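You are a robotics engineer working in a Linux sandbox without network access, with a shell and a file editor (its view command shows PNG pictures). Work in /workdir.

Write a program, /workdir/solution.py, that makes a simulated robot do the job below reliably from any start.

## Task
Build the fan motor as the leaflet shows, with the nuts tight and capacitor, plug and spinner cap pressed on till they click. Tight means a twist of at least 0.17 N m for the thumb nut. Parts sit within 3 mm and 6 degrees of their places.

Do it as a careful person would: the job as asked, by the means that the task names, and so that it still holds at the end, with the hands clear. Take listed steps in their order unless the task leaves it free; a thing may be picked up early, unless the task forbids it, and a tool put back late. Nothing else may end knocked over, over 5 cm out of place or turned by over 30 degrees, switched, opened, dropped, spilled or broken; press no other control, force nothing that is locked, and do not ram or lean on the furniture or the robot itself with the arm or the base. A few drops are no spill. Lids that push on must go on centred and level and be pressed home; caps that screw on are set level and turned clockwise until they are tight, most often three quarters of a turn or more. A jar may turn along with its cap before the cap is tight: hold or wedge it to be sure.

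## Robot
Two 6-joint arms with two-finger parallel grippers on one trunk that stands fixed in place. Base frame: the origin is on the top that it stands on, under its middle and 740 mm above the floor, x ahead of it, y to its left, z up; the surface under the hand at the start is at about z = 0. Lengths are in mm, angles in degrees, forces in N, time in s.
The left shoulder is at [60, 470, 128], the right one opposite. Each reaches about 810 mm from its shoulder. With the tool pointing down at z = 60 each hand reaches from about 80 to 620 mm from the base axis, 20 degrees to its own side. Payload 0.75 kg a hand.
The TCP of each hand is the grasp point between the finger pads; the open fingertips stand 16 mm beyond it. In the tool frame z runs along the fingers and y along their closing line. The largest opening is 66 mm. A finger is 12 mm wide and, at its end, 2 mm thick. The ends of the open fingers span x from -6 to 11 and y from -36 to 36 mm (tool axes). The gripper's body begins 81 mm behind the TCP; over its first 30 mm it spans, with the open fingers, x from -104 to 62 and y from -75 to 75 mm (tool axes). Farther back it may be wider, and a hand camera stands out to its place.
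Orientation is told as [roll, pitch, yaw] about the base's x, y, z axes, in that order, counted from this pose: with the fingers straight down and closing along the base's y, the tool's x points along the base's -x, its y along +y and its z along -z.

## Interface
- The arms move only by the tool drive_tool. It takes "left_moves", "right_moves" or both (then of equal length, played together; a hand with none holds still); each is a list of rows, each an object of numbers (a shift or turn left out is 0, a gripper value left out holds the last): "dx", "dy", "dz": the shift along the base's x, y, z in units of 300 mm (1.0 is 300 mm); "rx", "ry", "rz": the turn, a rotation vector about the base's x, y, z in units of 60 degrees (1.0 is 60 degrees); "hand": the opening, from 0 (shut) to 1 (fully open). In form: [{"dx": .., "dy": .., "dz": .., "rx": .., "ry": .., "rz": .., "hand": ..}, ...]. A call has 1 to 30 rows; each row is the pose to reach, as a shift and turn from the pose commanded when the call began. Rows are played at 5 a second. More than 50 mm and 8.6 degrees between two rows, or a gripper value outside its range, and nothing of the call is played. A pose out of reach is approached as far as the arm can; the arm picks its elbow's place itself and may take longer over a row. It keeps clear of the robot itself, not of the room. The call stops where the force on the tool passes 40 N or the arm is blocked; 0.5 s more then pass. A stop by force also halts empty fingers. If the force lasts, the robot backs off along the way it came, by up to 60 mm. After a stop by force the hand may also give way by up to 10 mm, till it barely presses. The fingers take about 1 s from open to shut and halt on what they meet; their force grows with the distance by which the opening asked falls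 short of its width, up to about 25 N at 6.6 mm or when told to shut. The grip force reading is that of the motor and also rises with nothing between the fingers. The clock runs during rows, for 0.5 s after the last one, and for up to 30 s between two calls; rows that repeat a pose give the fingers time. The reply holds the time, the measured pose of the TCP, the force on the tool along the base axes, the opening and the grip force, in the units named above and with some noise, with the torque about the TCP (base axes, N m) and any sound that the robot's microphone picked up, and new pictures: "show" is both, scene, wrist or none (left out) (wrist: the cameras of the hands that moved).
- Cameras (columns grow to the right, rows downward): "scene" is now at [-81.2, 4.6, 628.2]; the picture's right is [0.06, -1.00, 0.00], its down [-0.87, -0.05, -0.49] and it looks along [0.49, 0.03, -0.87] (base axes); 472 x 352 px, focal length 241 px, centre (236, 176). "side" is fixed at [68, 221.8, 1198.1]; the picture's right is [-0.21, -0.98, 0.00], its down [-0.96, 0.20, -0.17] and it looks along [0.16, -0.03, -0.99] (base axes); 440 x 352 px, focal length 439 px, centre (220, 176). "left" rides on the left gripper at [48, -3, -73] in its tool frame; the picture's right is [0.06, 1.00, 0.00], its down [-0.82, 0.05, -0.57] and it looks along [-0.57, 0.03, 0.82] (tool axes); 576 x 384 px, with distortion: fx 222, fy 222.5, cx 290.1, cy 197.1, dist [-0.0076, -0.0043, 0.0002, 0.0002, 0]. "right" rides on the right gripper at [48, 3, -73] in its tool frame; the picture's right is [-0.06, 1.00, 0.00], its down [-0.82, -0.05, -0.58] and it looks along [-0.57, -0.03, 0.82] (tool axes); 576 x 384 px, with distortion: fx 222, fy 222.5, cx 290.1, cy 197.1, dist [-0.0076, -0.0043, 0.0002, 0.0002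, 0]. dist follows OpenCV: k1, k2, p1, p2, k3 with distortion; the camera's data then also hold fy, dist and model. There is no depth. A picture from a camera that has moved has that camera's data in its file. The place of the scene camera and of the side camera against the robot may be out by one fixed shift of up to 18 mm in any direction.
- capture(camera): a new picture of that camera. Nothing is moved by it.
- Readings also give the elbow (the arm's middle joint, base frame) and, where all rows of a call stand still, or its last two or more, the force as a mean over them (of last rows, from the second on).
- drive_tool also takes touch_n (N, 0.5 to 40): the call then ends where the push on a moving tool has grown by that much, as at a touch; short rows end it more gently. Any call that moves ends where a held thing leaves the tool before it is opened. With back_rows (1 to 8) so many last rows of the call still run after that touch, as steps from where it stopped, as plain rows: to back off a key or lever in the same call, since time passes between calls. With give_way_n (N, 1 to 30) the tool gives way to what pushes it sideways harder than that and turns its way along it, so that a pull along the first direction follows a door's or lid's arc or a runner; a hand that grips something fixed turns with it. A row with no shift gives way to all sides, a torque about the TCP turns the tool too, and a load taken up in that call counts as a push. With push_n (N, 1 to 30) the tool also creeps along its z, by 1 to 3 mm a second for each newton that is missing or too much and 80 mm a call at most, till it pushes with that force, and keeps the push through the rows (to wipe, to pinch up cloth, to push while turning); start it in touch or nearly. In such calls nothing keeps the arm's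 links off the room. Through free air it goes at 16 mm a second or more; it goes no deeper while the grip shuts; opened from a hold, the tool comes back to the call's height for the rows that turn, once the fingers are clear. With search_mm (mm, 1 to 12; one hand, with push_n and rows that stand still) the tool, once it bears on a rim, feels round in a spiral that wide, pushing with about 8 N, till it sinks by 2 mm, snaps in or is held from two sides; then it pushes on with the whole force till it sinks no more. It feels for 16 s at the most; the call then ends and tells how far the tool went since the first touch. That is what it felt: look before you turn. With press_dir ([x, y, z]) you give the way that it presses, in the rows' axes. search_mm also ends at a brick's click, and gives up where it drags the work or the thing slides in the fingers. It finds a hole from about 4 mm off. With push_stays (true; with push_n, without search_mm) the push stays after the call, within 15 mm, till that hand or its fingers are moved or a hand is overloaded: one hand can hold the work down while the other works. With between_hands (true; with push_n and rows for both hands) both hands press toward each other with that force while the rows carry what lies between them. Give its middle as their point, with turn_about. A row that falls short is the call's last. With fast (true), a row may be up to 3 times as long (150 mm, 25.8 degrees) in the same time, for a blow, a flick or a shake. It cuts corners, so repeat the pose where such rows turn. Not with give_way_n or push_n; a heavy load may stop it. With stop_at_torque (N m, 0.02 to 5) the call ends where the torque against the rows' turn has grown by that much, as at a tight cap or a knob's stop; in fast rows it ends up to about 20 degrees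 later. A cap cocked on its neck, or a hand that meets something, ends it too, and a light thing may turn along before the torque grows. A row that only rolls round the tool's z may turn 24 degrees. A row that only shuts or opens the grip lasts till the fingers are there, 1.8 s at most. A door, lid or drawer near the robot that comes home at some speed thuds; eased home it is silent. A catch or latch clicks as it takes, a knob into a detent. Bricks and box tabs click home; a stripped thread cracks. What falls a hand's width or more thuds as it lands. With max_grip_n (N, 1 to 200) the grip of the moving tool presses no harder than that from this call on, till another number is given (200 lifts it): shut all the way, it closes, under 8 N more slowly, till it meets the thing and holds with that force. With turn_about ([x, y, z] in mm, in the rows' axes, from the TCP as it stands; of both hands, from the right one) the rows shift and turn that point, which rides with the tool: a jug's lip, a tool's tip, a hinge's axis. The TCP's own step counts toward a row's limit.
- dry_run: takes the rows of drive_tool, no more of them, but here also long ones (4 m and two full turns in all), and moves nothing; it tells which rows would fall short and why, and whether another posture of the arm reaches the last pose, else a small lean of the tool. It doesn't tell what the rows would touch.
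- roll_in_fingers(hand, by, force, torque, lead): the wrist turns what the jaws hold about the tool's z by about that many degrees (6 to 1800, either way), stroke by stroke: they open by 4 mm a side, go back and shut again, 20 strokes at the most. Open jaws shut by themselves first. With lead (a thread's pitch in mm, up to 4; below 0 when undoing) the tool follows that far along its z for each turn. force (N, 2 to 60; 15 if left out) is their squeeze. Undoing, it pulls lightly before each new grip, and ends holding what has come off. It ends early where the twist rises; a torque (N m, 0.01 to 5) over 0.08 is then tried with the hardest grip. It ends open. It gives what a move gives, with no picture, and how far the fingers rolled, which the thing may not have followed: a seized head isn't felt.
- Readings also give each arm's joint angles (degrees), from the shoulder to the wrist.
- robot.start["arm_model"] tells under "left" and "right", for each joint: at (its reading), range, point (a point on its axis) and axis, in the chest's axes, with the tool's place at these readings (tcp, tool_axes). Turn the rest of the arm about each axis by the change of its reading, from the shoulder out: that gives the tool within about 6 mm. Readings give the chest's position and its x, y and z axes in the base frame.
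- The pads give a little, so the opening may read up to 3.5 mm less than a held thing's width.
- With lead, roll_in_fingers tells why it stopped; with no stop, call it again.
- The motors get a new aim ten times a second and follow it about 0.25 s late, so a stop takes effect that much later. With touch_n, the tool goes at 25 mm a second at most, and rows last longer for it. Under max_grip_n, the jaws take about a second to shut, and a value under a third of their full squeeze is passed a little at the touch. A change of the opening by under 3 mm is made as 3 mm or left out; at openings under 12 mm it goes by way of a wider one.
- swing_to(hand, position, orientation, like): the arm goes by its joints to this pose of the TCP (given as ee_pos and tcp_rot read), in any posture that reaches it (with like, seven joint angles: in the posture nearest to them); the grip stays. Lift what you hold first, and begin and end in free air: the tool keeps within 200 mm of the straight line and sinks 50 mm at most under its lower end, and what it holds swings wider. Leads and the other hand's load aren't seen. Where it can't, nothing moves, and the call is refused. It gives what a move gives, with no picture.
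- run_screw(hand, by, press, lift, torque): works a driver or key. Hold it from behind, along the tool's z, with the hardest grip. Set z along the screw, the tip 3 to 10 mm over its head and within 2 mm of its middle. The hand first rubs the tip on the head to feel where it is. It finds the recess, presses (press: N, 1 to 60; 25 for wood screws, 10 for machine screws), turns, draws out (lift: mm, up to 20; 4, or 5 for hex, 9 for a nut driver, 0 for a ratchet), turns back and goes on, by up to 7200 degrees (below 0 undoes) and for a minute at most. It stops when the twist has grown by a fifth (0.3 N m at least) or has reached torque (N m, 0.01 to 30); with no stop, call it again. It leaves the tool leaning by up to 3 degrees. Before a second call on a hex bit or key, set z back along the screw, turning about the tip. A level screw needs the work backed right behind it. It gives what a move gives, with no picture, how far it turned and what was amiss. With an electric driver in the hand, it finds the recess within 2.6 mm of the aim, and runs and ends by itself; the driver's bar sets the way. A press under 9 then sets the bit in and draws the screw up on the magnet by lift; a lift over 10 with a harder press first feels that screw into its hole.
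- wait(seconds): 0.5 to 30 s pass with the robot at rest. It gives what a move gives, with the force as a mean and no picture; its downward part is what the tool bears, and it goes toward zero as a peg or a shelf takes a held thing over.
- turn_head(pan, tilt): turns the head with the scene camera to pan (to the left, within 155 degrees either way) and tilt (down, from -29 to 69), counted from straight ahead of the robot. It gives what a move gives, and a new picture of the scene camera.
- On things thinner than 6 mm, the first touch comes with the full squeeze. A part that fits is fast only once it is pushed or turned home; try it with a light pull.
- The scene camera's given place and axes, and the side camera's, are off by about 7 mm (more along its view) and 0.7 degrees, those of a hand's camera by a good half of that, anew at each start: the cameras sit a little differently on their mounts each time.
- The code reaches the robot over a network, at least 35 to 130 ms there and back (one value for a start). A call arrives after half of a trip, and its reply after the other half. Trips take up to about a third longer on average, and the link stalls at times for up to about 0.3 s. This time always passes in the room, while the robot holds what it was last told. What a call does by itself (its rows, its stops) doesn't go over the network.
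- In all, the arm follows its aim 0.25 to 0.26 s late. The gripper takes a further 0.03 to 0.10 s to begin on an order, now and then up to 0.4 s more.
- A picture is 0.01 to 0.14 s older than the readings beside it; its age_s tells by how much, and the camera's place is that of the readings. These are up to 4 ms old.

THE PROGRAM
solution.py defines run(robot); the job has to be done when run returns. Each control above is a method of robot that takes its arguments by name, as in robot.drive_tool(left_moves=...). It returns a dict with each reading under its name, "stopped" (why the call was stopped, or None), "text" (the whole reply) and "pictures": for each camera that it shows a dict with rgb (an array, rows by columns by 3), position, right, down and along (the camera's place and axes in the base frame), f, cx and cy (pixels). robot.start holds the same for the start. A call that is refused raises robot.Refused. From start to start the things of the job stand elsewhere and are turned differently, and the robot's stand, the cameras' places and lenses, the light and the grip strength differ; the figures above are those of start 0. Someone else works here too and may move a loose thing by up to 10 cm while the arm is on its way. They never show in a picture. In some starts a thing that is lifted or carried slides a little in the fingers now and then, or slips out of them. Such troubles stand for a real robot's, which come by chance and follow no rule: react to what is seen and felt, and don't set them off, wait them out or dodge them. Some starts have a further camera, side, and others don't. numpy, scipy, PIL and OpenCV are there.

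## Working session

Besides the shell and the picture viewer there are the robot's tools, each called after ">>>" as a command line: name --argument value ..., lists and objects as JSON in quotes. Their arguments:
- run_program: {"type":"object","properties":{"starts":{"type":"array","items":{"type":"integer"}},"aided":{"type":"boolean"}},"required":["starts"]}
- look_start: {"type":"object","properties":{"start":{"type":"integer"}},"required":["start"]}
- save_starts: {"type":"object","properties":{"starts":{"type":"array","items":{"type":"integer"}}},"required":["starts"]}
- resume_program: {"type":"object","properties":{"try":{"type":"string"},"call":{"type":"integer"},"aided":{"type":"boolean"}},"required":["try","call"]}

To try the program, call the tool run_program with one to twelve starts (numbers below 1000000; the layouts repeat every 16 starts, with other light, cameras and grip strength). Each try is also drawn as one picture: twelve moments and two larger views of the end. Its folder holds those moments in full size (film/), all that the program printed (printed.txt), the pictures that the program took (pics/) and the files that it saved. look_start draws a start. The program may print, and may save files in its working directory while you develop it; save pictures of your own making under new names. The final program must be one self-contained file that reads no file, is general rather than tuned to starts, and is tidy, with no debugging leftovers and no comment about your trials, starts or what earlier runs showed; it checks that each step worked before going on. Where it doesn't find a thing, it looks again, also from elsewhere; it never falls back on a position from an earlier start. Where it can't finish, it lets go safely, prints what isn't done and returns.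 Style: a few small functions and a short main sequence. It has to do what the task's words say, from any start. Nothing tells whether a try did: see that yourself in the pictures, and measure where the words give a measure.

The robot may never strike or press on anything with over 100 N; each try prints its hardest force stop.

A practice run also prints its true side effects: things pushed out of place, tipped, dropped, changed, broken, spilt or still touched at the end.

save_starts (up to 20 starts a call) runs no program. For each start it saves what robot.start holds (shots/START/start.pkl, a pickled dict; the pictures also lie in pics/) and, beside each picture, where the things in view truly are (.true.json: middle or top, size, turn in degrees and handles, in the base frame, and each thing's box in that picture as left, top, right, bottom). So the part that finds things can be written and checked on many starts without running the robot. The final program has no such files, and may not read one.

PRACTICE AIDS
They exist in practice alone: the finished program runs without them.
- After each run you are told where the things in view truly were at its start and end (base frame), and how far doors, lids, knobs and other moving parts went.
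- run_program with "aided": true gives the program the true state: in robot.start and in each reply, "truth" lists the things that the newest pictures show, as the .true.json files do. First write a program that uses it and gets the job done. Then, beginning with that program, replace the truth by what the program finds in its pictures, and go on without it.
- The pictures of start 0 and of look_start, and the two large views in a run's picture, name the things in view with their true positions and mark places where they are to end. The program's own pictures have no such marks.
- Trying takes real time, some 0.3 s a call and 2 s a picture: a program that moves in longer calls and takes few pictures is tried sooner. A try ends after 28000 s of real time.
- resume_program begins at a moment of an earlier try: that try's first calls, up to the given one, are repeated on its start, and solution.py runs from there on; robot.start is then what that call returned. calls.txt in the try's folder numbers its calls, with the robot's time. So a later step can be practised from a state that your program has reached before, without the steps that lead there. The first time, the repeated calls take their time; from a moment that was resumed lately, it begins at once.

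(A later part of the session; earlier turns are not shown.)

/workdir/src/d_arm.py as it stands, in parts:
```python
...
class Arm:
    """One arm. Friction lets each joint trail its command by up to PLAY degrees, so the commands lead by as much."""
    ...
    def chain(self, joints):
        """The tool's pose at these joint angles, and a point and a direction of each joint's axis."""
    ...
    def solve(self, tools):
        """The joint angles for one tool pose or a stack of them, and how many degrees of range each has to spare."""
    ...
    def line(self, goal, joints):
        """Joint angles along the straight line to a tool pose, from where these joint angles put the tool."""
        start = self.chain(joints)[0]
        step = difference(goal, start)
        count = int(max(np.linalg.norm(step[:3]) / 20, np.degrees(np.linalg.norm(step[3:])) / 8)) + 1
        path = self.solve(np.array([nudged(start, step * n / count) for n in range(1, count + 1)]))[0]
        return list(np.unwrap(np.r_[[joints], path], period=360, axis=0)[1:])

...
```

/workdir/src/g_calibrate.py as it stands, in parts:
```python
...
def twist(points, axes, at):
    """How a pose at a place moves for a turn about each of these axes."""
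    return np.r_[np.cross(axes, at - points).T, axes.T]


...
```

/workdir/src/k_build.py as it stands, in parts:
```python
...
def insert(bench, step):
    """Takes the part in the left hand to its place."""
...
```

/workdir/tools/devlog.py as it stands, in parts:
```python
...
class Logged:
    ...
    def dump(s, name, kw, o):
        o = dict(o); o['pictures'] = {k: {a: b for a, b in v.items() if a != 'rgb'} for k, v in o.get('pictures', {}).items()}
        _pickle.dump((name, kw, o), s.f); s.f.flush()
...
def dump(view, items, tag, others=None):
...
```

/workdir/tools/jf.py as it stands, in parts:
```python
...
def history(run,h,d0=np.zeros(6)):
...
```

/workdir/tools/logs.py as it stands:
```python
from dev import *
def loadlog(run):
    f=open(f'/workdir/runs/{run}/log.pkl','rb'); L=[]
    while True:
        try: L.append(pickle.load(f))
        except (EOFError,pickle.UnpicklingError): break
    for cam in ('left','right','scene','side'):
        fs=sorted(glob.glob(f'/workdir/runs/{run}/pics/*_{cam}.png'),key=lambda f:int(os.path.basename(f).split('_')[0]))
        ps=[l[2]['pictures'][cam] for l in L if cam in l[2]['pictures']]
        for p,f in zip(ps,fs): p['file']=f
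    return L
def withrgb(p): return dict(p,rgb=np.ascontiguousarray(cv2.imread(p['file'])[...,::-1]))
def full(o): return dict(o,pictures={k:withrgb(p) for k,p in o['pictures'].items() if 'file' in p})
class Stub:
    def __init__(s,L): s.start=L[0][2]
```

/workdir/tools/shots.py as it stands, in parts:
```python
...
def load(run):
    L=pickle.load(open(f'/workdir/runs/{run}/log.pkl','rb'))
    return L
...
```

```bash
cd /workdir; cat > tools/jf2.py <<'E'
from jf import *
from scipy.optimize import least_squares
runs=[os.path.basename(p) for p in sorted(glob.glob('/workdir/runs/00[78]_*'))]
D=[]; keys=[]
def levers(arm,q):
    tool,P,A=arm.chain(q); pts=[P[2],P[4],tool[:3,3]]   # elbow, wrist, tcp
    return np.array([[np.cross(p-P[j],-Z)@A[j] if (k,j) not in ((0,2),(0,3),(0,4),(0,5)) else 0 for k,p in enumerate(pts)] for j in range(6)])/100
for run in runs:
    for h in ('left','right'):
        arm,H=history(run,h); k=len(keys); keys.append((run,h)); s0=Arm(Stub(loadlog(run)),h); 
        for e in H:
            if e['special'] or e['o'][h+'_finger_gap']<60: break
            d=np.diff(e['path'],axis=0); run_=np.zeros(6)
            for j in range(6):
                m=0
                for x in d[::-1,j]:
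                    if abs(x)<1e-3: continue
                    if m*x<0 and abs(x)>0.02: break
                    m+=x
                run_[j]=m
            tool,P,A=arm.chain(e['c']); J=twist(P,A,tool[:3,3]); R=tool[:3,:3]@s0.tool[:3,:3].T
            Ji=np.degrees(np.linalg.inv(J))@np.block([[np.eye(3),np.zeros((3,3))],[np.zeros((3,3)),R/57.3]])
            hold=np.sum(np.abs(d).max(1)[-1:]<1e-6)
            D.append((k,e['c']-e['q'],run_,levers(arm,e['q']),Ji,e['q'],hold))
pickle.dump((keys,D),open('/workdir/view/jf.pkl','wb')); print(len(D))
E
python3 tools/jf2.py; cat > tools/jf3.py <<'E'
from dev import *
keys,D=pickle.load(open('/workdir/view/jf.pkl','rb')); K=len(keys)
rows=[];y=[];meta=[]
for k,e,m,lv,Ji,q,hold in D:
    for j in range(6):
        if abs(m[j])<(4 if j==1 else 2.5): continue
        r=np.zeros(6*K+6*8); r[6*k:6*k+6]=-Ji[j]; s=np.sign(m[j]); f=np.r_[lv[j],0, s, s*np.abs(lv[j])] ; r[6*K+8*j:6*K+8*j+8]=f; rows.append(r); y.append(e[j]); meta.append((k,j,s,hold,*lv[j],*q))
A=np.array(rows); y=np.array(y); M=np.array(meta); pr=np.r_[np.tile([.01,.01,.01,.1,.1,.1],K),np.ones(48)*.3]
x=np.linalg.solve(A.T@A+np.diag(pr**2),A.T@y); res=y-A@x
for j in range(6): print(j,(M[:,1]==j).sum(),'sag',x[6*K+8*j:6*K+8*j+3],'fric',x[6*K+8*j+4:6*K+8*j+8],'rms %.2f'%res[M[:,1]==j].std(), 'lever mean',np.abs(M[M[:,1]==j,4:7]).mean(0))
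for k in range(0,K,1):
    s=(M[:,0]==k)
    if s.sum()>60: print(keys[k],'start',x[6*k:6*k+6],'fric resid',np.array([np.mean((res*M[:,2])[s&(M[:,1]==j)]) for j in range(6)]),'rms',np.array([np.std(res[s&(M[:,1]==j)]) for j in range(6)]))
im=np.full((800,1500,3),255,np.uint8); ee=y-A[:,:6*K]@x[:6*K]
for j in range(6):
    s=M[:,1]==j; t=M[s,4:7]@([1,1,.5] if j<3 else [0,0,2]) if j not in (0,5) else M[s,7+j]/30
    for a,b,d in zip(t,ee[s],M[s,2]): cv2.circle(im,(int(j%3*500+(a*35+60 if j in (1,2) else a*50+250)),int(j//3*400+200-b*(50 if j in (1,2) else 150))),2,(255,0,0) if d>0 else (0,0,255),-1)
    cv2.line(im,(j%3*500,j//3*400+200),(j%3*500+480,j//3*400+200),(0,0,0))
cv2.imwrite('/workdir/view/a.png',im)
E
python3 tools/jf3.py
```

```text
1176
0 813 sag [0. 0. 0.] fric [-7.66  0.    0.    0.  ] rms 139.54 lever mean [0. 0. 0.]
1 863 sag [-20.99  33.61 -19.74] fric [ -6.54  10.59 -10.12  10.58] rms 95.85 lever mean [1.17 3.83 3.92]
2 969 sag [  0.    -0.05 -14.81] fric [-308.82    0.    116.98   -6.19] rms 159.18 lever mean [0.   2.89 2.99]
3 676 sag [0.   0.   7.07] fric [4.83 0.   0.   8.38] rms 90.76 lever mean [0.   0.   0.23]
4 825 sag [  0.     0.   -19.95] fric [-0.64  0.    0.   11.64] rms 135.74 lever mean [0.   0.   0.25]
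5 986 sag [ 0.  0. -0.] fric [ 4.86  0.    0.   -0.  ] rms 113.18 lever mean [0. 0. 0.]
('007_start0', 'left') start [3617.09  -54.58  291.12   18.19  -72.78    0.  ] fric resid [-44.39  10.46  10.56   8.72  43.44  72.56] rms [141.22 156.35 213.55 122.08 121.54 124.71]
('007_start1', 'left') start [  31.78   -0.     -0.    526.18 -263.09    0.  ] fric resid [-60.35  83.91 107.14 125.15  17.56  44.33] rms [192.73 325.84 610.91 326.28 618.33 341.85]
('007_start10', 'left') start [157.76 -86.12 -36.22  -1.23  -0.81   5.61] fric resid [ 2.87 -1.19 -4.14 -4.84  0.78 -6.72] rms [ 9.73  8.63 15.49  4.98  9.12 11.31]
('007_start11', 'left') start [-0. -0. -0.  0. -0.  0.] fric resid [ 7.34 -2.04 -3.48 -5.98 -3.36 -4.8 ] rms [ 7.19 14.49 18.66  6.46 11.25  5.17]
('007_start12', 'left') start [ 165.99 -103.77  -16.97   -4.05   -4.89    8.89] fric resid [  2.07  -0.9  -14.17  -4.82   2.64  -7.05] rms [10.19  9.44 17.36  5.98  7.96 12.25]
('007_start13', 'left') start [146.24 -34.88 -19.17   2.91   0.03   4.82] fric resid [ 4.06 -9.08 -5.79 -4.83  0.18 -6.21] rms [ 9.94 16.56 19.57  5.37 12.38 12.16]
('007_start14', 'left') start [102.69 -80.18 -35.14   1.08   4.23   5.56] fric resid [ 3.21 -3.89 -8.54 -5.21 -3.44 -6.08] rms [11.04 16.35 19.49  6.83 17.25 11.8 ]
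('007_start14', 'right') start [114.94 117.83 -18.84   1.39  -5.52  -1.32] fric resid [ 4.28 -5.49  4.25 -4.6  -3.21 -1.6 ] rms [ 7.07 16.53 17.57  5.71 15.74  6.8 ]
('007_start15', 'left') start [112.97 -82.87   0.59  -3.55  -1.72   7.36] fric resid [ 5.75 -8.22 -2.79 -4.95 -5.45 -7.16] rms [13.26 16.23 20.75  6.46 12.7  13.46]
('007_start15', 'right') start [ 51.06 105.28  -8.19  -3.32   0.1    5.6 ] fric resid [ 4.72 -4.09 -4.04 -6.59 -2.4  -4.89] rms [ 8.51 19.43 19.02  6.95 19.35  8.41]
('007_start2', 'left') start [ 103.65 -109.03  -15.6    -3.62   -2.25    5.82] fric resid [ 6.06 -5.1  -2.87 -5.94 -3.82 -5.6 ] rms [11.49 12.08 17.27  6.96 14.51 11.63]
('007_start2', 'right') start [113.87 124.95  -2.16   0.24  -1.75  -1.79] fric resid [ 2.38 -0.06  1.71 -5.66  1.09 -6.8 ] rms [ 9.28 11.55 14.46  6.13 15.04 13.69]
('007_start5', 'left') start [119.17 -75.45  -9.06  -2.01  -0.58   1.55] fric resid [ 7.77 -2.95  0.14 -5.78 -3.1  -4.47] rms [15.59 14.77 18.89  6.36 13.69 14.99]
('007_start5', 'right') start [122.71 129.    -7.23  -2.85  -5.57  -0.14] fric resid [ 3.48  0.75 -3.61 -3.84 -3.15 -2.16] rms [ 9.57 16.92 10.95  5.88 16.84  9.26]
('007_start7', 'left') start [107.25 -77.87 -19.44  -2.11  -1.18   8.2 ] fric resid [ 3.68 -6.47 -7.61 -6.13 -1.94 -5.03] rms [ 7.73 19.57 21.23  6.35 15.08  9.01]
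('007_start7', 'right') start [155.65 124.08 -10.67  -3.1   -8.05  -2.6 ] fric resid [ 3.07 -0.64  4.65 -2.84  0.62 -0.93] rms [ 8.23 12.73 17.22  5.35 10.32  8.41]
('007_start9', 'left') start [ 143.58 -112.96  -37.94   -1.26   -0.34    6.99] fric resid [ 4.44 -1.62 -0.24 -5.83 -3.39 -5.43] rms [11.94 11.74 16.63  5.94 14.41 11.62]
('007_start9', 'right') start [ 89.02 150.33  -7.77   3.89  -1.84   1.55] fric resid [ 2.48 -0.5   5.21 -5.   -7.28 -5.08] rms [ 9.6  12.6  16.55  5.34 16.99 11.67]
('008_start0', 'left') start [152.86 -89.44 -21.67   1.12   0.93   7.26] fric resid [ 3.34 -4.53 -4.25 -5.02  0.22 -5.  ] rms [11.49 13.69 16.17  5.36 11.76 11.84]
('008_start0', 'right') start [ 96.41 134.48  -5.99   7.55  -5.25   2.73] fric resid [ 4.28 -3.46  1.21 -5.83 -2.98 -2.54] rms [ 7.36 14.7  22.52  6.87 11.27  7.73]
('008_start1', 'left') start [112.03 -70.04  -9.33  -3.68  -3.57   7.62] fric resid [ 6.24 -2.05 -4.97 -5.13  2.16 -6.61] rms [ 9.8  13.85 21.22  6.09 16.67  9.91]
('008_start1', 'right') start [109.98 105.49  20.32  -0.95  -2.1   -0.57] fric resid [ 1.95 -1.79  3.18 -5.17 -1.33 -6.72] rms [10.96 11.52 18.38  6.05 13.61 14.  ]
('008_start13', 'left') start [135.89 -68.83 -28.38  -0.95   3.92   5.04] fric resid [ 5.18 -5.69 -8.92 -4.97  1.54 -6.68] rms [10.89 13.14 18.3   6.03 10.82 11.15]
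('008_start13', 'right') start [136.01 108.95   9.12  -1.46  -5.2    0.85] fric resid [ 2.94 -0.7   1.3  -4.67 -0.89 -2.21] rms [ 9.67 11.16 15.68  6.54 11.49 10.99]
('008_start4', 'left') start [ 0.  0. -0.  0.  0. -0.] fric resid [  7.56  -8.83 -10.53  -5.46  -2.76  -4.94] rms [ 7.54 14.63 20.04  5.73  9.13  5.09]
('008_start4', 'right') start [ 79.06 131.57 -22.55  -1.52  -0.38   0.58] fric resid [ 1.56 -3.2  -1.98 -5.42  1.12 -5.53] rms [ 9.26 13.51 13.25  6.26 16.36 12.9 ]
('008_start6', 'left') start [118.3  -62.88 -19.91  -3.82   3.8    8.14] fric resid [ 4.92 -5.75 -9.04 -5.14 -4.68 -4.69] rms [10.34 16.84 22.19  7.07 13.69 10.33]
('008_start6', 'right') start [ 84.5  120.57   0.85  -0.79   2.31   2.46] fric resid [ 0.08  0.77 -2.88 -6.01  1.88 -7.4 ] rms [ 9.65 13.37 20.07  6.53 15.93 13.93]
('008_start8', 'left') start [142.46 -67.69 -27.41   2.44   3.19   7.02] fric resid [ 3.87 -5.14 -3.34 -6.06 -1.23 -4.85] rms [11.69 14.38 18.45  7.08 14.93 12.26]
('008_start8', 'right') start [155.94 115.42 -19.88  -1.9   -4.5   -0.59] fric resid [ 4.45 -0.4   1.21 -4.27 -1.72 -1.33] rms [ 8.8  11.55 14.98  5.73 11.87  9.24]
```

View /workdir/view/a.png

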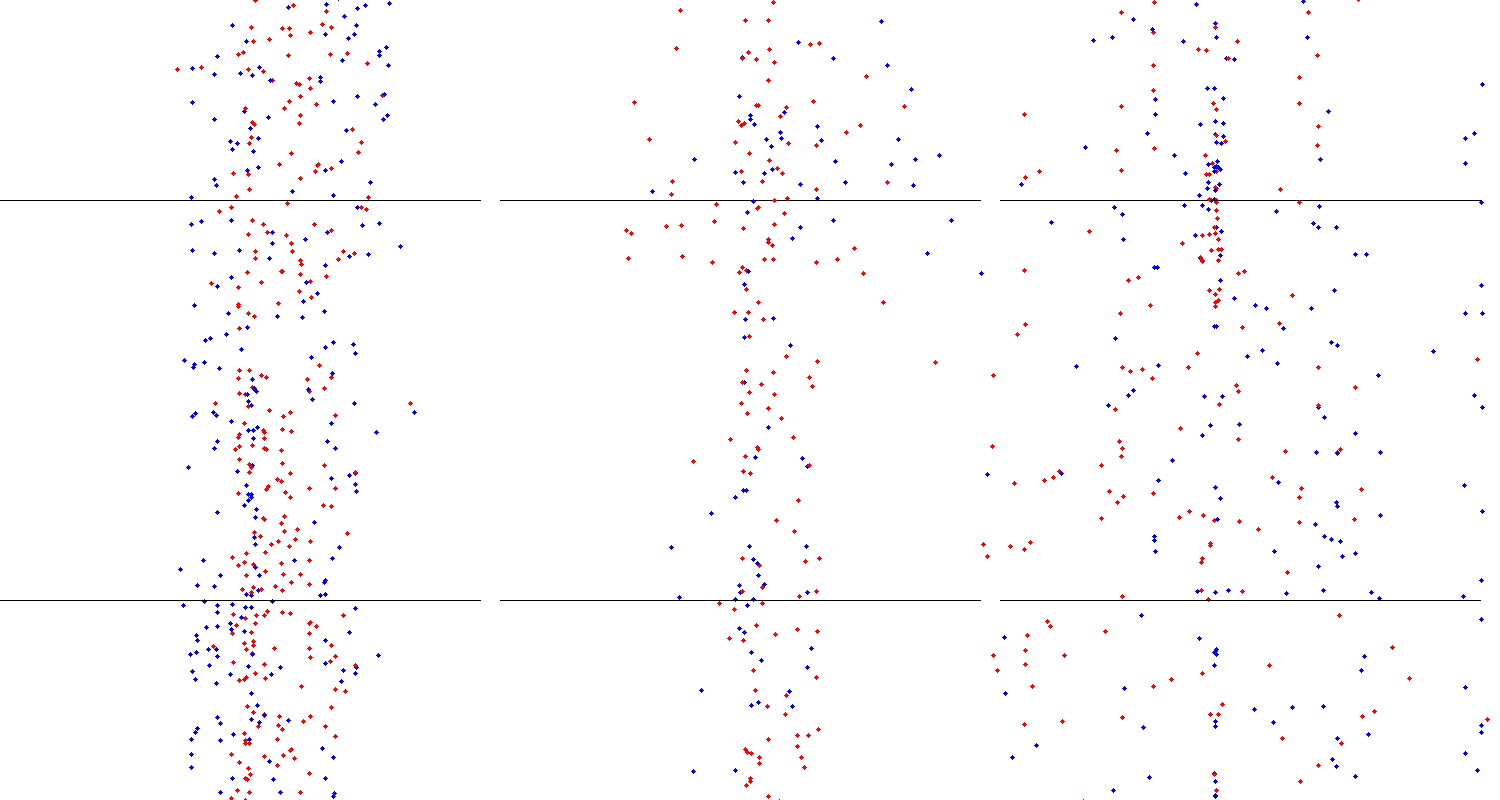

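```bash
cd /workdir; sed -i 's/^for k,e,m,lv,Ji,q,hold in D:/for k,e,m,lv,Ji,q,hold in D:\n    if np.abs(e).max()>7 or np.abs(Ji[:,:3]).max()>1.2: continue/; s/for k in range(0,K,1)/for k in range(0,K,3)/' tools/jf3.py; python3 tools/jf3.py | cut -c1-190
```

```text
0 799 sag [0. 0. 0.] fric [0.17 0.   0.   0.  ] rms 0.15 lever mean [0. 0. 0.]
1 840 sag [-0.07 -0.14 -0.11] fric [0.42 0.04 0.08 0.05] rms 0.20 lever mean [1.15 3.81 3.9 ]
2 944 sag [ 0.   -0.11 -0.03] fric [ 0.57  0.    0.03 -0.07] rms 0.35 lever mean [0.   2.89 2.99]
3 664 sag [ 0.    0.   -0.21] fric [0.14 0.   0.   0.05] rms 0.16 lever mean [0.   0.   0.23]
4 803 sag [ 0.    0.   -0.01] fric [0.19 0.   0.   0.15] rms 0.33 lever mean [0.   0.   0.25]
5 960 sag [0. 0. 0.] fric [ 0.23  0.    0.   -0.  ] rms 0.23 lever mean [0. 0. 0.]
('007_start0', 'left') start [ 2.09 16.58 26.05 -0.82 -1.07 -3.23] fric resid [-0.03 -0.06 -0.06  0.06 -0.04  0.05] rms [0.16 0.21 0.28 0.19 0.2  0.23]
('007_start11', 'left') start [ 8.68 16.19 17.71 -0.84 -1.35  0.29] fric resid [-0.04 -0.03  0.   -0.04  0.01 -0.07] rms [0.11 0.12 0.18 0.17 0.14 0.24]
('007_start14', 'left') start [-0.67 -0.49  5.47 -0.01 -0.85 -0.12] fric resid [ 0.03  0.07 -0.03  0.06 -0.03 -0.01] rms [0.15 0.25 0.41 0.14 0.26 0.21]
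('007_start15', 'right') start [-0.48 -2.07  9.45  1.07 -0.65 -0.04] fric resid [-0.01 -0.01  0.05 -0.04 -0.05  0.1 ] rms [0.12 0.12 0.24 0.17 0.2  0.26]
('007_start5', 'left') start [-1.07  0.48  5.46 -0.37 -0.76  0.02] fric resid [ 0.04  0.07 -0.08 -0.06 -0.08  0.01] rms [0.16 0.21 0.34 0.15 0.24 0.23]
('007_start7', 'right') start [-0.28 -0.56  5.82 -0.17 -1.07 -0.03] fric resid [-0.02 -0.02 -0.03  0.02 -0.03  0.01] rms [0.18 0.14 0.3  0.12 0.21 0.25]
('008_start0', 'left') start [-1.74  0.38 10.87 -1.06 -0.77 -0.12] fric resid [ 0.02 -0.07 -0.05  0.03 -0.07  0.02] rms [0.13 0.2  0.4  0.13 0.41 0.2 ]
('008_start1', 'right') start [-0.79 -1.04  8.28  0.79 -0.82  0.07] fric resid [-0.   -0.03  0.03  0.01 -0.04 -0.04] rms [0.16 0.12 0.16 0.16 0.16 0.21]
('008_start4', 'left') start [-0.92  0.97  8.96 -0.98 -0.8  -0.08] fric resid [-0.06 -0.02  0.1  -0.08 -0.01 -0.04] rms [0.18 0.2  0.33 0.17 0.27 0.23]
('008_start6', 'right') start [-0.56 -0.76  7.77  0.99 -0.72  0.05] fric resid [-0.    0.04  0.03  0.01 -0.01 -0.02] rms [0.09 0.13 0.11 0.13 0.11 0.18]
```

View /workdir/view/a.png

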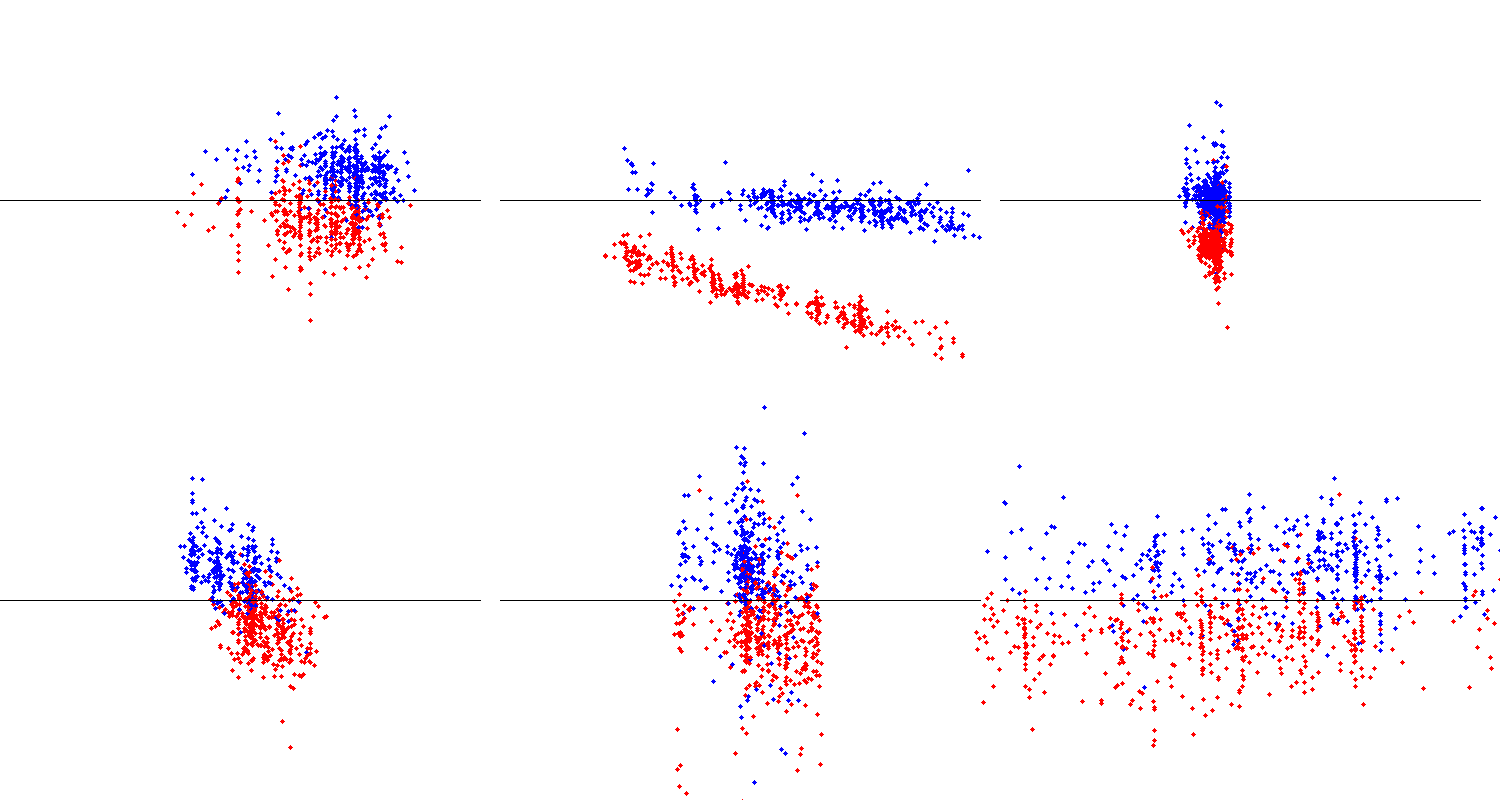

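```bash
cd /workdir; cat > tools/sl.sh <<'E'
#!/bin/bash
# sl.sh RUN FROM TO : compact log
sed -n "/STEP $2 /,/STEP $3 /p" /workdir/runs/$1/dev.txt | grep -v "${4:-reach off\|base share\|fitting\|STOP stopped in row 2\|  hold \|spot}" | sed 's/stopped in row [0-9]* (\(left\|right\) hand): //; s/; the commanded.*measured one//; s/; the comm.*//; s/  */ /g; s/\[ /[/g' | cut -c1-${5:-170}
E
chmod +x tools/sl.sh; tools/sl.sh 008_start0 3 99 "reach off\|base share\|fitting\|STOP stopped in row 2\|  hold \|refit\|built\|gripped"; echo; tools/sl.sh 008_start13 9 99; echo;  tools/sl.sh 008_start4 14 99 "base share"
```

```text
[154 569s] STEP 3 red pole cpu 51
[154 569s] plan red pole [445.76 147.89 25.23] move left cost 6.4 lean 15 width 28 tool tilt 15 [inf 6.37]
[163 592s] put red pole cost [0.96] at [277.94 294. 0. ] axis [-0. 0. 1.]
[166 604s] down [2.16 0.42 -0.5 -0.01 -0.49 0.02] force [-0.4 0.4 2.1]
[168 607s] plan red pole [280.33 294.11 24.8 ] direct left cost 0.6 lean 0 width 13 tool tilt 1 [0.6]
[183 635s] over rim 37.5 [0.65 1.46 40.29 0.12 -0.15 -0.03]
[184 637s] went [-0.14 -0.7 24.2 0.43 -0.24 0.04] force [1.9 -1.1 2. ] 
[185 655s] searched [1.94 1.28 -0.35 0.36 -0.53 -0.49] force [0.25 2.11 8.17] None [1.7, -1.3, -0.1] None
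[185 655s] over rim 26.1 [1.65 0.6 0.01 -0.81 -0.22 -0.12]
[186 657s] went [1.33 0.3 0.03 -0.71 -0.42 0.07] force [-1. 1.5 -0.7] the force 
[188 660s] RESULT red pole height 0.0 [0.3 -0.11 -0.45 -0.52 -1.08 0.31]
[189 661s] STEP 4 yellow pole cpu 56
[189 661s] plan yellow pole [160.56 15.14 25.26] direct left cost 0.4 lean 0 width 13 tool tilt 1 [0.4 inf 4.56]
[209 700s] over rim 37.5 [-0.06 -0.24 41.46 0.02 0.17 -0.01]
[210 703s] went [-1.26 1.22 26.85 0.23 0.45 0.05] force [0.4 0.2 1.7] the force
[211 722s] searched [0.55 0.96 0.71 -0.45 0.43 0.36] force [-0.43 -1.23 8. ] None [0.6, 0.8, -0.3] None
[211 722s] over rim 26.1 [0.43 0.5 0.71 -0.94 0.45 -0.22]
[212 724s] went [0.4 0.5 0.69 -0.84 0.25 -0.23] force [-2.4 0.7 3.8] the force 
[214 727s] RESULT yellow pole height 0.7 [0.28 -0.01 -0.7 0.22 0.15 -0.91]
[215 729s] STEP 5 yellow pole cpu 60
[215 729s] plan yellow pole [317.84 -325.87 23.63] move right cost 4.5 lean 0 width 13 tool tilt 1 [inf 4.49]
[223 750s] put yellow pole cost [1.31] at [134.06 -60. 0. ] axis [0. -0. 1.]
[226 761s] down [3.59 -1.56 1.18 -0.97 -0.48 -0.39] force [-0.6 1.6 0.7]
[228 764s] plan yellow pole [137.4 -61.62 25.82] direct left cost 0.2 lean 0 width 13 tool tilt 0 [0.19]
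[251 813s] over rim 37.5 [0.11 0.44 39.43 -0.1 -0. 0.01]
[252 815s] went [0.34 -0.14 17.74 -0.32 -0.19 0.42] force [1. -2.5 1.5] 
[252 815s] over rim 26.1 [0.34 -0.14 17.74 -0.32 -0.19 0.42]
[253 816s] went [0.95 -0.45 11.95 -0.22 -0.08 0.33] force [-0.6 0.5 -6.3] the force 
[254 830s] searched [1.14 -1.24 6.76 -0.13 -0.17 0.57] force [-0.06 -0.23 8.39] it sank and bears again, or is held from two sides [-0.3, 0.8, -4.9] None
[255 831s] went [0.95 -0.17 6.9 0.43 0.06 0.66] force [0.5 -1.2 -2.4] the force 
[256 842s] searched [1.09 -0.55 1.73 0.63 -0.32 0.43] force [1.27 -1.36 7.98] it sank and bears again, or is held from two sides [0.2, 0.4, -5.1] None
[257 843s] went [1.13 -0.31 2.81 -1.77 -0.56 0.12] force [0.8 -0.2 -0.9] the force 
[258 861s] searched [0.91 -1.1 0.42 -0.87 0.55 -0.44] force [0.54 -1.25 8.36] None [-0.9, 1.5, -1.7] None
[260 865s] RESULT yellow pole height 0.7 [0.4 -0.15 -0.75 -0.67 -0.5 0.21]

[72 273s] STEP 9 end shield cpu 37
[72 273s] plan end shield [405.47 332.94 20.34] direct left cost 0.2 lean 0 width 40 tool tilt 0 [0.18]
[76 304s] refit end shield share 0.53 len 2765 [0.19 0.39 -0.28 -0.01 -0.14 -0.02]
[83 312s] gripped gap 39.6 (width 39.8) force 25.7
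[90 325s] over rim 78 [-0.04 -0.31 81.01 -0.08 0.44 0.1 ]
[91 329s] went [-0.91 0.39 40.87 -0.5 0.18 -0.34] force [0.7 -0.1 -0.9] the force
[92 350s] searched [0.43 -1.11 -29.09 -1.14 -1.15 -1.19] force [1.02 -0.54 6.74] None [0.0, -1.0, -3.2] None
[92 350s] over rim 41.9 [0.01 -0.44 -25.85 -0.04 -0.21 0.33]
[93 352s] went [-0.63 0.04 -24.94 0.37 -0.16 0.23] force [1.2 -1.5 0.9] the force 
[93 352s] over rim 4 [-0.63 0.04 -24.94 0.37 -0.16 0.23]
[94 355s] went [-0.32 0.96 -13.68 1.35 0.53 0.25] force [-0.4 -1.1 -4.3] 
[96 358s] built end shield share 0.15 len 2803 [-0.05 -0.08 -0.59 1.13 0.49 -0.15]
[96 358s] RESULT end shield height -13.7 [-0.05 -0.08 -0.59 1.13 0.49 -0.15]
[97 360s] STEP 10 thumb nut cpu 39
[97 360s] plan thumb nut [168.12 -70.95 7.18] direct left cost 0.1 lean 0 width 23 tool tilt 1 [0.09 inf inf 4.56 inf 4.51]
[99 369s] refit thumb nut share 0.65 len 223 [-0.27 0.32 -1.25 0.96 0.86 -0.68]
[103 374s] gripped gap 20.4 (width 23.0) force 26.0
[113 392s] over rim 10.8 [-0.06 0.76 13.1 0.18 0.04 0.02]
[114 394s] went [0.91 -0.84 4.68 -0.32 -0.34 0.11] force [-0.8 0.8 -0.4] the force 
[115 412s] searched [1.34 -1.3 3.52 -1.23 -1.18 0.09] force [-2.27 -0.11 9.13] None [0.1, 0.0, -1.3] None
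[116 413s] went [1.29 -1.06 4.62 0.75 1.18 0.18] force [-1.7 2. -0.1] the force 
[117 430s] searched [0.64 -0.79 2.77 -0.9 0.5 -0.5 ] force [-1.55 -0.33 8.68] None [-0.8, 0.7, -1.6] None
[118 432s] went [2. -1.33 4.14 -1.35 -2.75 0.02] force [-1.3 2.3 0. ] the force 
[119 450s] searched [1.99 -1.72 1.1 -2.96 -3.09 -1.26] force [-0.31 0.43 9.06] None [-0.1, 0.2, -3.3] None
[120 515s] rolled [2.71 -2.99 3.85 2.88 -5.31 -42.74] time_s: 514.7 | left_ee_pos: [360.6, 172.8, 116.0] | left_tcp_rot: [2.0, -4.3, -77.1] | left_ft_force: [-1.5, 1.0, 0
[122 576s] rolled [0.35 -2.45 -11.86 5.05 -12.4 -159.47] time_s: 576.0 | left_ee_pos: [361.7, 172.1, 100.6] | left_tcp_rot: [3.3, 3.1, 166.1] | left_ft_force: [0.0, 0.4, 
[124 641s] STOP the twist at the wrist rose to the torque asked for
[124 641s] rolled [0.63 -4.91 -24.52 3.03 -8.76 -98.32] [360.7, 171.4, 87.8] | left_tcp_rot: [4.4, -2.1, -132.8] | left_ft_force: [0.6, -0.3, 0.0] | left_mean force: [-0.
[127 644s] built thumb nut share 0.56 len 274 [-0.18 -0.85 -0.32 1.51 -1.01 -0.18]
[127 644s] RESULT thumb nut height -24.5 [-0.18 -0.85 -0.32 1.51 -1.02 -0.19]
[128 645s] STEP 14 plug cpu 44
[128 645s] plan plug [452.14 41.16 4.31] direct left cost inf lean 135 width 24 tool tilt 44 [inf]
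[128 645s] UNFINISHED the hand has no room to take the plug
[128 645s] STEP 15 capacitor cpu 44
[128 645s] plan capacitor [175.11 -252.37 5.46] direct left cost inf lean 135 width 38 tool tilt 46 [inf]
[128 645s] UNFINISHED the hand has no room to take the capacitor

[82 313s] STEP 14 plug cpu 41
[82 313s] fitting 0.11117551013787647 0.0 24.0 0.8
[82 313s] plan plug [111.15 -117.87 5.96] move right cost 9.9 lean 90 width 24 tool tilt 1 [inf 10.37 9.93]
[84 342s] refit plug share 0.65 len 332 [2.33 0.1 -0.72 0.03 -1.98 -0.25]
[85 344s] reach off [0.06 1.86 1.3 ] tilt [1.08 -0.12 -1.03]
[86 346s] reach off [0.69 2.06 1.51] tilt [0.44 -0.1 0.16]
[87 347s] reach off [-2.2 -2.1 0.81] tilt [-0.66 0.14 0.43]
[88 348s] reach off [0.54 -1.91 0.3 ] tilt [-0.39 -0.1 0.14]
[89 349s] reach off [-1.19 -0. 0.51] tilt [0.21 0.36 0.06]
[91 351s] gripped gap 22.8 (width 24.0) force 29.8
[92 353s] hold plug gap 22.8 share 0.61 len 375 [-0.25 1.29 0.47 1.75 -0.74 0.59]
[92 353s] put plug cost [inf] at [140. 36. 0.] axis [-0. 0. 1.]
[92 353s] UNFINISHED there is no room to put the plug down
```

```bash
cd /workdir; F="reach off\|base share\|fitting\|STOP stopped in row 2\|gripped"; tools/sl.sh 008_start1 0 7 "$F"; echo; tools/sl.sh 008_start8 0 99 "$F\|  hold \|built"; echo;  tools/sl.sh 008_start6 1 99 "$F\|  hold \|built\|refit"; python3 - <<'E'
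import sys; sys.path.insert(0,'/workdir/tools')
from logs import *
L=loadlog('008_start13')
for n in (120,122,124): print({k:v for k,v in L[n][2].items() if not k.startswith(('right','chest','head','pictures','text','left_elb','left_j'))},'\n')
E
```

```text
[78 292s] STEP 0 bearing cpu 38
[78 292s] plan bearing [411.65 159.59 8.75] direct left cost 2.9 lean 8 width 30 tool tilt 14 [6.86 5.78 11.55 2.95]
[82 327s] refit bearing share 0.60 len 602 [-1.85 0.17 -0.65 0.56 2.32 -0.15]
[90 339s] hold bearing gap 29.0 share 0.53 len 737 [1.11 0.17 -1.56 -1.61 4.2 -0.09]
[92 345s] hold bearing gap 29.0 share 0.39 len 737 [-0.04 0. 0.12 0.32 -0.02 -0.02]
[93 349s] hold bearing gap 28.8 share 0.43 len 737 [0.24 0.12 -0.23 -1.26 0.71 -0.09]
[99 356s] over rim 2 [0.29 1.18 5.16 0.37 -0.12 -0.48]
[100 357s] went [-0.95 1.52 4.09 0.57 -0.32 -0.37] force [-0.6 -0.4 -0.6] the force 
[101 368s] searched [5.58 9.34 2.17 0.3 -0.31 -0.8 ] force [-0.35 1.86 8.9 ] None [5.8, 6.8, -0.9] None
[101 368s] hold bearing gap 28.8 share 0.45 len 736 [-0.17 -0.26 -0.18 2.62 2.25 0.02]
[102 370s] went [6.85 7.67 2.28 2.9 -2.79 -0.89] force [-1.9 1.5 4.2] the force 
[103 380s] searched [10.38 15.82 2.26 2.2 -2.8 -2.03] force [-2.46 1.44 9. ] None [3.5, 8.3, -0.2] None
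[103 380s] hold bearing gap 28.8 share 0.44 len 746 [0.19 0.04 -0.93 -0.59 -1.17 0.25]
[104 381s] went [10.37 15.24 2.57 2.05 -1.41 -2.35] force [0.2 -1. 4.4] the force 
[105 398s] searched [7.24 14.05 1.02 0.53 -2.71 -3.04] force [-0.8 -0.66 9.08] None [-3.5, -0.4, -1.6] None
[105 398s] hold bearing gap 28.8 share 0.40 len 752 [-0.06 0.05 -1.47 -0.17 -1.06 -0.13]
[107 402s] built bearing share 0.19 len 448 [0.36 -0.16 -1.58 1.53 -1.31 0.03]
[107 402s] RESULT bearing height 2.5 [0.36 -0.16 -1.58 1.52 -1.32 0.02]
[108 403s] STEP 6 rotor cpu 43
[108 403s] plan rotor [289.79 -323.28 67.38] move right cost 4.9 lean 0 width 8 tool tilt 0 [inf 4.93]
[111 416s] refit rotor share 0.40 len 462 [2.45 8.18 -0.24 2.83 -2.28 -0.2 ]
[112 419s] refit rotor share 0.38 len 506 [0.6 0.56 -0.34 0.64 -0.42 -0.53]
[117 426s] hold rotor gap 7.6 share 0.37 len 665 [0.61 0.83 0.95 -0.14 0.64 -0.39]
[117 426s] put rotor cost [1.83] at [116. -90. 0.] axis [-0. -0. 1.]
[119 434s] hold rotor gap 7.6 share 0.32 len 657 [-0.86 -1.04 -0.56 0.65 -0.65 -0.06]
[120 436s] down [3.63 -1.23 -4.7 -0.27 -0.35 0.01] force [0.1 1. 0.6]
[122 440s] refit rotor share 0.28 len 542 [-0.13 -4.53 0.43 -1.01 -0.48 1.14]
[122 440s] MISHAP the rotor did not stay where it was put
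[122 440s] MISHAP no rotor is known
[122 440s] STEP 7 spacer cpu 46

[75 282s] STEP 0 bearing cpu 39
[75 282s] plan bearing [260.16 156. 2.17] direct left cost 1.5 lean 0 width 30 tool tilt 1 [1.47 7.06 4.85 6.28]
[79 319s] refit bearing share 0.49 len 585 [0.23 0.4 -0.16 -0.97 0.53 -0.28]
[86 330s] MISHAP the fingers missed the bearing
[86 330s] plan bearing [260.42 156.48 2.01] direct left cost 1.4 lean 0 width 30 tool tilt 2 [1.42 7.25 4.78 6.37]
[88 337s] refit bearing share 0.12 len 539 [-6.8 1.77 -0.57 -0.46 -1.2 -0.33]
[88 337s] MISHAP the bearing is no longer where it was
[88 337s] STEP 1 stator yoke cpu 44
[88 337s] plan stator yoke [245.28 366.68 13.06] direct left cost 0.1 lean 0 width 27 tool tilt 0 [0.12]
[90 343s] refit stator yoke share 0.43 len 1900 [0.72 0.81 0.53 0.03 0.26 0.09]
[102 364s] over rim 67.9 [-0.18 -0.05 70.8 0.13 0.26 0.02]
[103 366s] went [-0.12 0.15 55.53 -0.37 -0.09 0.08] force [0.5 0.1 -5.5] the force 
[104 387s] searched [0.03 -1.1 1.07 0.81 0.71 0.23] force [0.34 0.68 2.14] None [0.1, -1.4, -0.8] None
[106 391s] RESULT stator yoke height 0.5 [-0.22 -0.82 0.24 0.1 -0.24 0.03]
[107 392s] STEP 2 red pole cpu 46
[107 392s] plan red pole [193.54 23.49 23.89] direct left cost 0.1 lean 0 width 13 tool tilt 1 [0.1 0.08]
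[109 398s] refit red pole share 0.41 len 516 [-0.05 0.32 -0.85 0.87 0.26 0.27]
[120 420s] over rim 37.5 [-0.07 0.32 39.6 -0.02 -0. -0.27]
[121 422s] went [0.32 0.47 19.49 0.26 -0.13 -0.31] force [0.3 -0.3 1.6] 
[121 422s] over rim 26.1 [0.32 0.47 19.49 0.26 -0.13 -0.31]
[122 425s] went [-0.14 0.43 -0.51 0.14 -0.05 -0.14] force [-2.8 1.5 3.8] the force 
[124 428s] RESULT red pole height -0.5 [-0.03 0.15 -1.67 -0.89 -2.53 0.42]
[125 430s] STEP 6 rotor cpu 47
[125 430s] plan rotor [488.48 -153.79 80.22] move right cost 4.5 lean 8 width 8 tool tilt 7 [inf 7.63 4.52]
[129 446s] refit rotor share 0.45 len 489 [5.31 4.99 -3.03 2.7 -7.03 -0.98]
[130 449s] refit rotor share 0.40 len 517 [5.84 1.31 -0.54 1.83 -5.48 -0.34]
[134 455s] MISHAP the fingers missed the rotor
[134 455s] plan rotor [484.21 -152.94 74.94] move right cost 4.4 lean 0 width 8 tool tilt 13 [inf 7.72 4.38]
[135 459s] refit rotor share 0.43 len 450 [0.66 1.06 -0.85 0.59 -0.29 1.14]
[142 469s] MISHAP the fingers missed the rotor
[142 469s] STEP 7 spacer cpu 51
[142 469s] plan spacer [514.31 155.38 6.32] direct left cost inf lean 135 width 18 tool tilt 136 [inf]
[142 469s] UNFINISHED the hand has no room to take the spacer

[85 327s] STEP 1 stator yoke cpu 43
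[85 327s] plan stator yoke [235.59 324.76 13.3 ] direct left cost 1.0 lean 0 width 27 tool tilt 1 [1.02]
[104 384s] over rim 67.9 [-0.2 -1.13 69.89 -0.37 0.15 0.2 ]
[105 386s] went [-0.43 0.22 65.29 -0.37 0.14 0.13] force [-1.1 1.3 -5.5] the force 
[106 393s] searched [0.79 -1.04 0.67 0.65 -1.13 -0.3 ] force [-0.68 0.89 -1.49] it sank and bears again, or is held from two sides [-0.3, -0.8, -61.7] None
[108 396s] RESULT stator yoke height 0.4 [0.58 -0.49 0.62 -0.05 -0.02 -0.05]
[109 398s] STEP 9 end shield cpu 44
[109 398s] MISHAP no end shield is known
[109 398s] MISHAP no end shield is known
[109 398s] STEP 10 thumb nut cpu 45
[109 398s] plan thumb nut [162.86 -38.84 7.32] direct left cost 0.1 lean 0 width 23 tool tilt 0 [inf 4.61 4.37 inf 4.58 0.09 inf 9.45]
[121 429s] over rim 10.8 [0.15 0.29 12.51 -0.06 -0.07 0.04]
[122 430s] went [0.24 -1.32 5.22 -0.5 -0.39 -0.11] force [-0.6 0.8 -3.5] the force 
[123 448s] searched [0.37 -1.35 5.01 -1.64 -0.23 3.53] force [-1.59 0.23 9.08] None [-0.1, 0.7, -0.1] None
[124 449s] went [0.9 -1.27 5.69 -1.7 -1.04 3.25] force [-1.2 1.5 0.7] the force 
[125 466s] searched [0.2 -1.53 5.82 -2.47 -1.75 3.11] force [-1.72 0.75 9.14] None [-0.9, 0.5, 0.1] None
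[126 468s] went [0.3 -1.44 5.94 -1.33 -1.96 3.16] force [-1. 1.2 0.9] the force 
[127 485s] searched [0.33 -1.51 6. -2.33 -2.42 2.84] force [-1.08 1.09 8.99] None [-0.5, 0.6, 0.1] None
[128 526s] STOP the grip shut on nothing
[128 526s] rolled [1.83 3.51 15.87 0.92 6.63 123.3 ] time_s: 526.4 | left_ee_pos: [363.7, 176.2, 134.2] | left_tcp_rot: [-2.9, -0.6, -0.3] | left_ft_force: [0.8, 0.0, -0.
[131 530s] RESULT thumb nut height 15.9 [1.59 -0.82 1.83 -0.97 1.25 0.05]
[132 530s] STEP 11 thumb nut cpu 51
[132 530s] plan thumb nut [376.43 -97.81 16.98] move right cost 4.1 lean 0 width 23 tool tilt 0 [inf 4.24 4.07 inf 4.17 inf]
[136 548s] MISHAP the thumb nut is no longer where it was
[136 548s] plan thumb nut [280.35 -282.13 19.64] move right cost 4.1 lean 0 width 23 tool tilt 1 [inf 4.12 inf]
[145 564s] put thumb nut cost [1.04] at [152. -48. 0.] axis [-0. 0. 1.]
[148 574s] down [0.36 -0.56 0.72 -0.25 0.46 0.42] force [0.6 0.3 2.1]
[150 577s] plan thumb nut [152.37 -48.91 7.05] direct left cost 0.2 lean 0 width 23 tool tilt 2 [inf 0.19]
[171 620s] over rim 10.8 [0.1 0.39 12.75 -0.06 -0.27 0.12]
[172 621s] went [-0.77 -1.49 3.96 -0.46 0.44 0.68] force [-0.6 0.9 3.4] the force 
[173 638s] searched [-1.72 -2.27 2.2 -1.04 1.82 0.52] force [-0.55 -1.35 9.47] None [0.4, -0.2, -1.8] None
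[174 640s] went [-1.75 -2.43 3.65 -1.98 2.15 0.69] force [0.5 -0.1 -5.6] the force 
[175 657s] searched [-1.49 -2.36 2.48 -2.78 1.72 2.73] force [-0.53 0.71 9.59] None [-0.2, 0.0, -1.1] None
[176 659s] went [-1.66 -2.5 3.43 -1.45 1.77 2.11] force [-0.8 0.9 -1.8] the force 
[177 676s] searched [-1.87 -2.57 2.57 -0.98 3.6 2.34] force [-1.91 -0.16 9.05] None [0.2, 0.3, -0.8] None
[178 752s] rolled [1.96 2.11 1.93 -4.81 -12.58 -155.75] time_s: 752.0 | left_ee_pos: [274.0, 173.7, 116.7] | left_tcp_rot: [-1.8, 4.6, 154.4] | left_ft_force: [1.8, -3.6,
[180 814s] rolled [-1.04 -0.62 -9.01 -4.73 -13.48 -154.42] time_s: 813.8 | left_ee_pos: [276.5, 170.5, 105.8] | left_tcp_rot: [-2.1, 5.2, 155.6] | left_ft_force: [2.2, -2
[182 875s] rolled [-0.92 -1.71 -11. -5.29 -13.69 -160.38] time_s: 875.1 | left_ee_pos: [277.6, 170.7, 103.8] | left_tcp_rot: [-2.4, 5.0, 149.6] | left_ft_force: [-0.7, 0.
[185 878s] RESULT thumb nut height -11.0 [-0.24 0.96 -1.63 -2.03 1.06 -0.36]
{'stopped': None, 'time_s': 514.7, 'left_ee_pos': [360.6, 172.8, 116.0], 'left_tcp_rot': [2.0, -4.3, -77.1], 'left_ft_force': [-1.5, 1.0, 0.1], 'left_mean force': [-0.74, 0.83, 0.56], 'left_wrist_torque': [0.06, -0.02, -0.01], 'left_finger_gap': 66.0, 'left_finger_force': 0.0, 'fingers rolled': 403.0, 'strokes': 7} 

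{'stopped': None, 'time_s': 576.0, 'left_ee_pos': [361.7, 172.1, 100.6], 'left_tcp_rot': [3.3, 3.1, 166.1], 'left_ft_force': [0.0, 0.4, -1.2], 'left_mean force': [-1.23, 1.25, -2.04], 'left_wrist_torque': [-0.09, 0.01, 0.0], 'left_finger_gap': 33.0, 'left_finger_force': 0.1, 'fingers rolled': 1020.0, 'strokes': 7} 

{'stopped': 'the twist at the wrist rose to the torque asked for', 'time_s': 641.2, 'left_ee_pos': [360.7, 171.4, 87.8], 'left_tcp_rot': [4.4, -2.1, -132.8], 'left_ft_force': [0.6, -0.3, 0.0], 'left_mean force': [-0.01, -0.36, -0.01], 'left_wrist_torque': [0.0, -0.03, 0.0], 'left_finger_gap': 28.8, 'left_finger_force': 0.0, 'fingers rolled': 668.0, 'strokes': 7} 
```

```bash
cd /workdir; cat > tools/dm.py <<'E'
# dm.py RUN first last [tags] : montage of the dumped fits
import sys,glob,cv2,numpy as np,os
fs=[]
for spec in sys.argv[1:]:
    run,a,b,*tag=spec.split(':')
    fs+=[f for f in sorted(glob.glob(f'/workdir/runs/{run}/d_*.jpg')) if int(a)<=int(os.path.basename(f)[2:5])<=int(b) and (not tag or any(t in f.split('/')[-1] for t in tag))]
ims=[cv2.imread(f) for f in fs][:20]; n=5 if len(ims)>8 else 4
while len(ims)%n: ims.append(np.zeros_like(ims[0]))
im=np.vstack([np.hstack(ims[i:i+n]) for i in range(0,len(ims),n)]); cv2.imwrite('/workdir/view/a.png',im if n==4 else cv2.resize(im,None,fx=.85,fy=.85,interpolation=cv2.INTER_AREA))
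E
ls runs/008_start8 | grep d_ | tr '\n' ' '; grep -n "gripped\|STEP" runs/008_start8/dev.txt | cut -c1-90; python3 tools/dm.py 008_start8:1:2 008_start8:21:30 008_start1:10:16 008_start6:1:30:nut
```

```text
d_001_refit.jpg d_002_refit.jpg d_003_refit.jpg d_004_hold.jpg d_005_hold.jpg d_006_base.jpg d_007_hold.jpg d_008_base.jpg d_009_hold.jpg d_010_base.jpg d_011_built.jpg d_012_refit.jpg d_013_hold.jpg d_014_hold.jpg d_015_base.jpg d_016_built.jpg d_017_hold.jpg d_018_base.jpg d_019_built.jpg d_020_base.jpg d_021_built.jpg d_022_refit.jpg d_023_refit.jpg d_024_refit.jpg 66:[75 282s] STEP 0 bearing cpu 39
74:[84 326s]    gripped gap 8.6 (width 30.0) force 29.3
80:[88 337s] STEP 1 stator yoke cpu 44
86:[93 348s]    gripped gap 27.3 (width 27.2) force 28.9
104:[107 392s] STEP 2 red pole cpu 46
111:[113 404s]    gripped gap 12.5 (width 13.2) force 28.9
129:[125 430s] STEP 6 rotor cpu 47
135:[132 452s]    gripped gap 0.0 (width 8.0) force 22.6
144:[140 466s]    gripped gap 0.0 (width 8.0) force 22.6
146:[142 469s] STEP 7 spacer cpu 51
```

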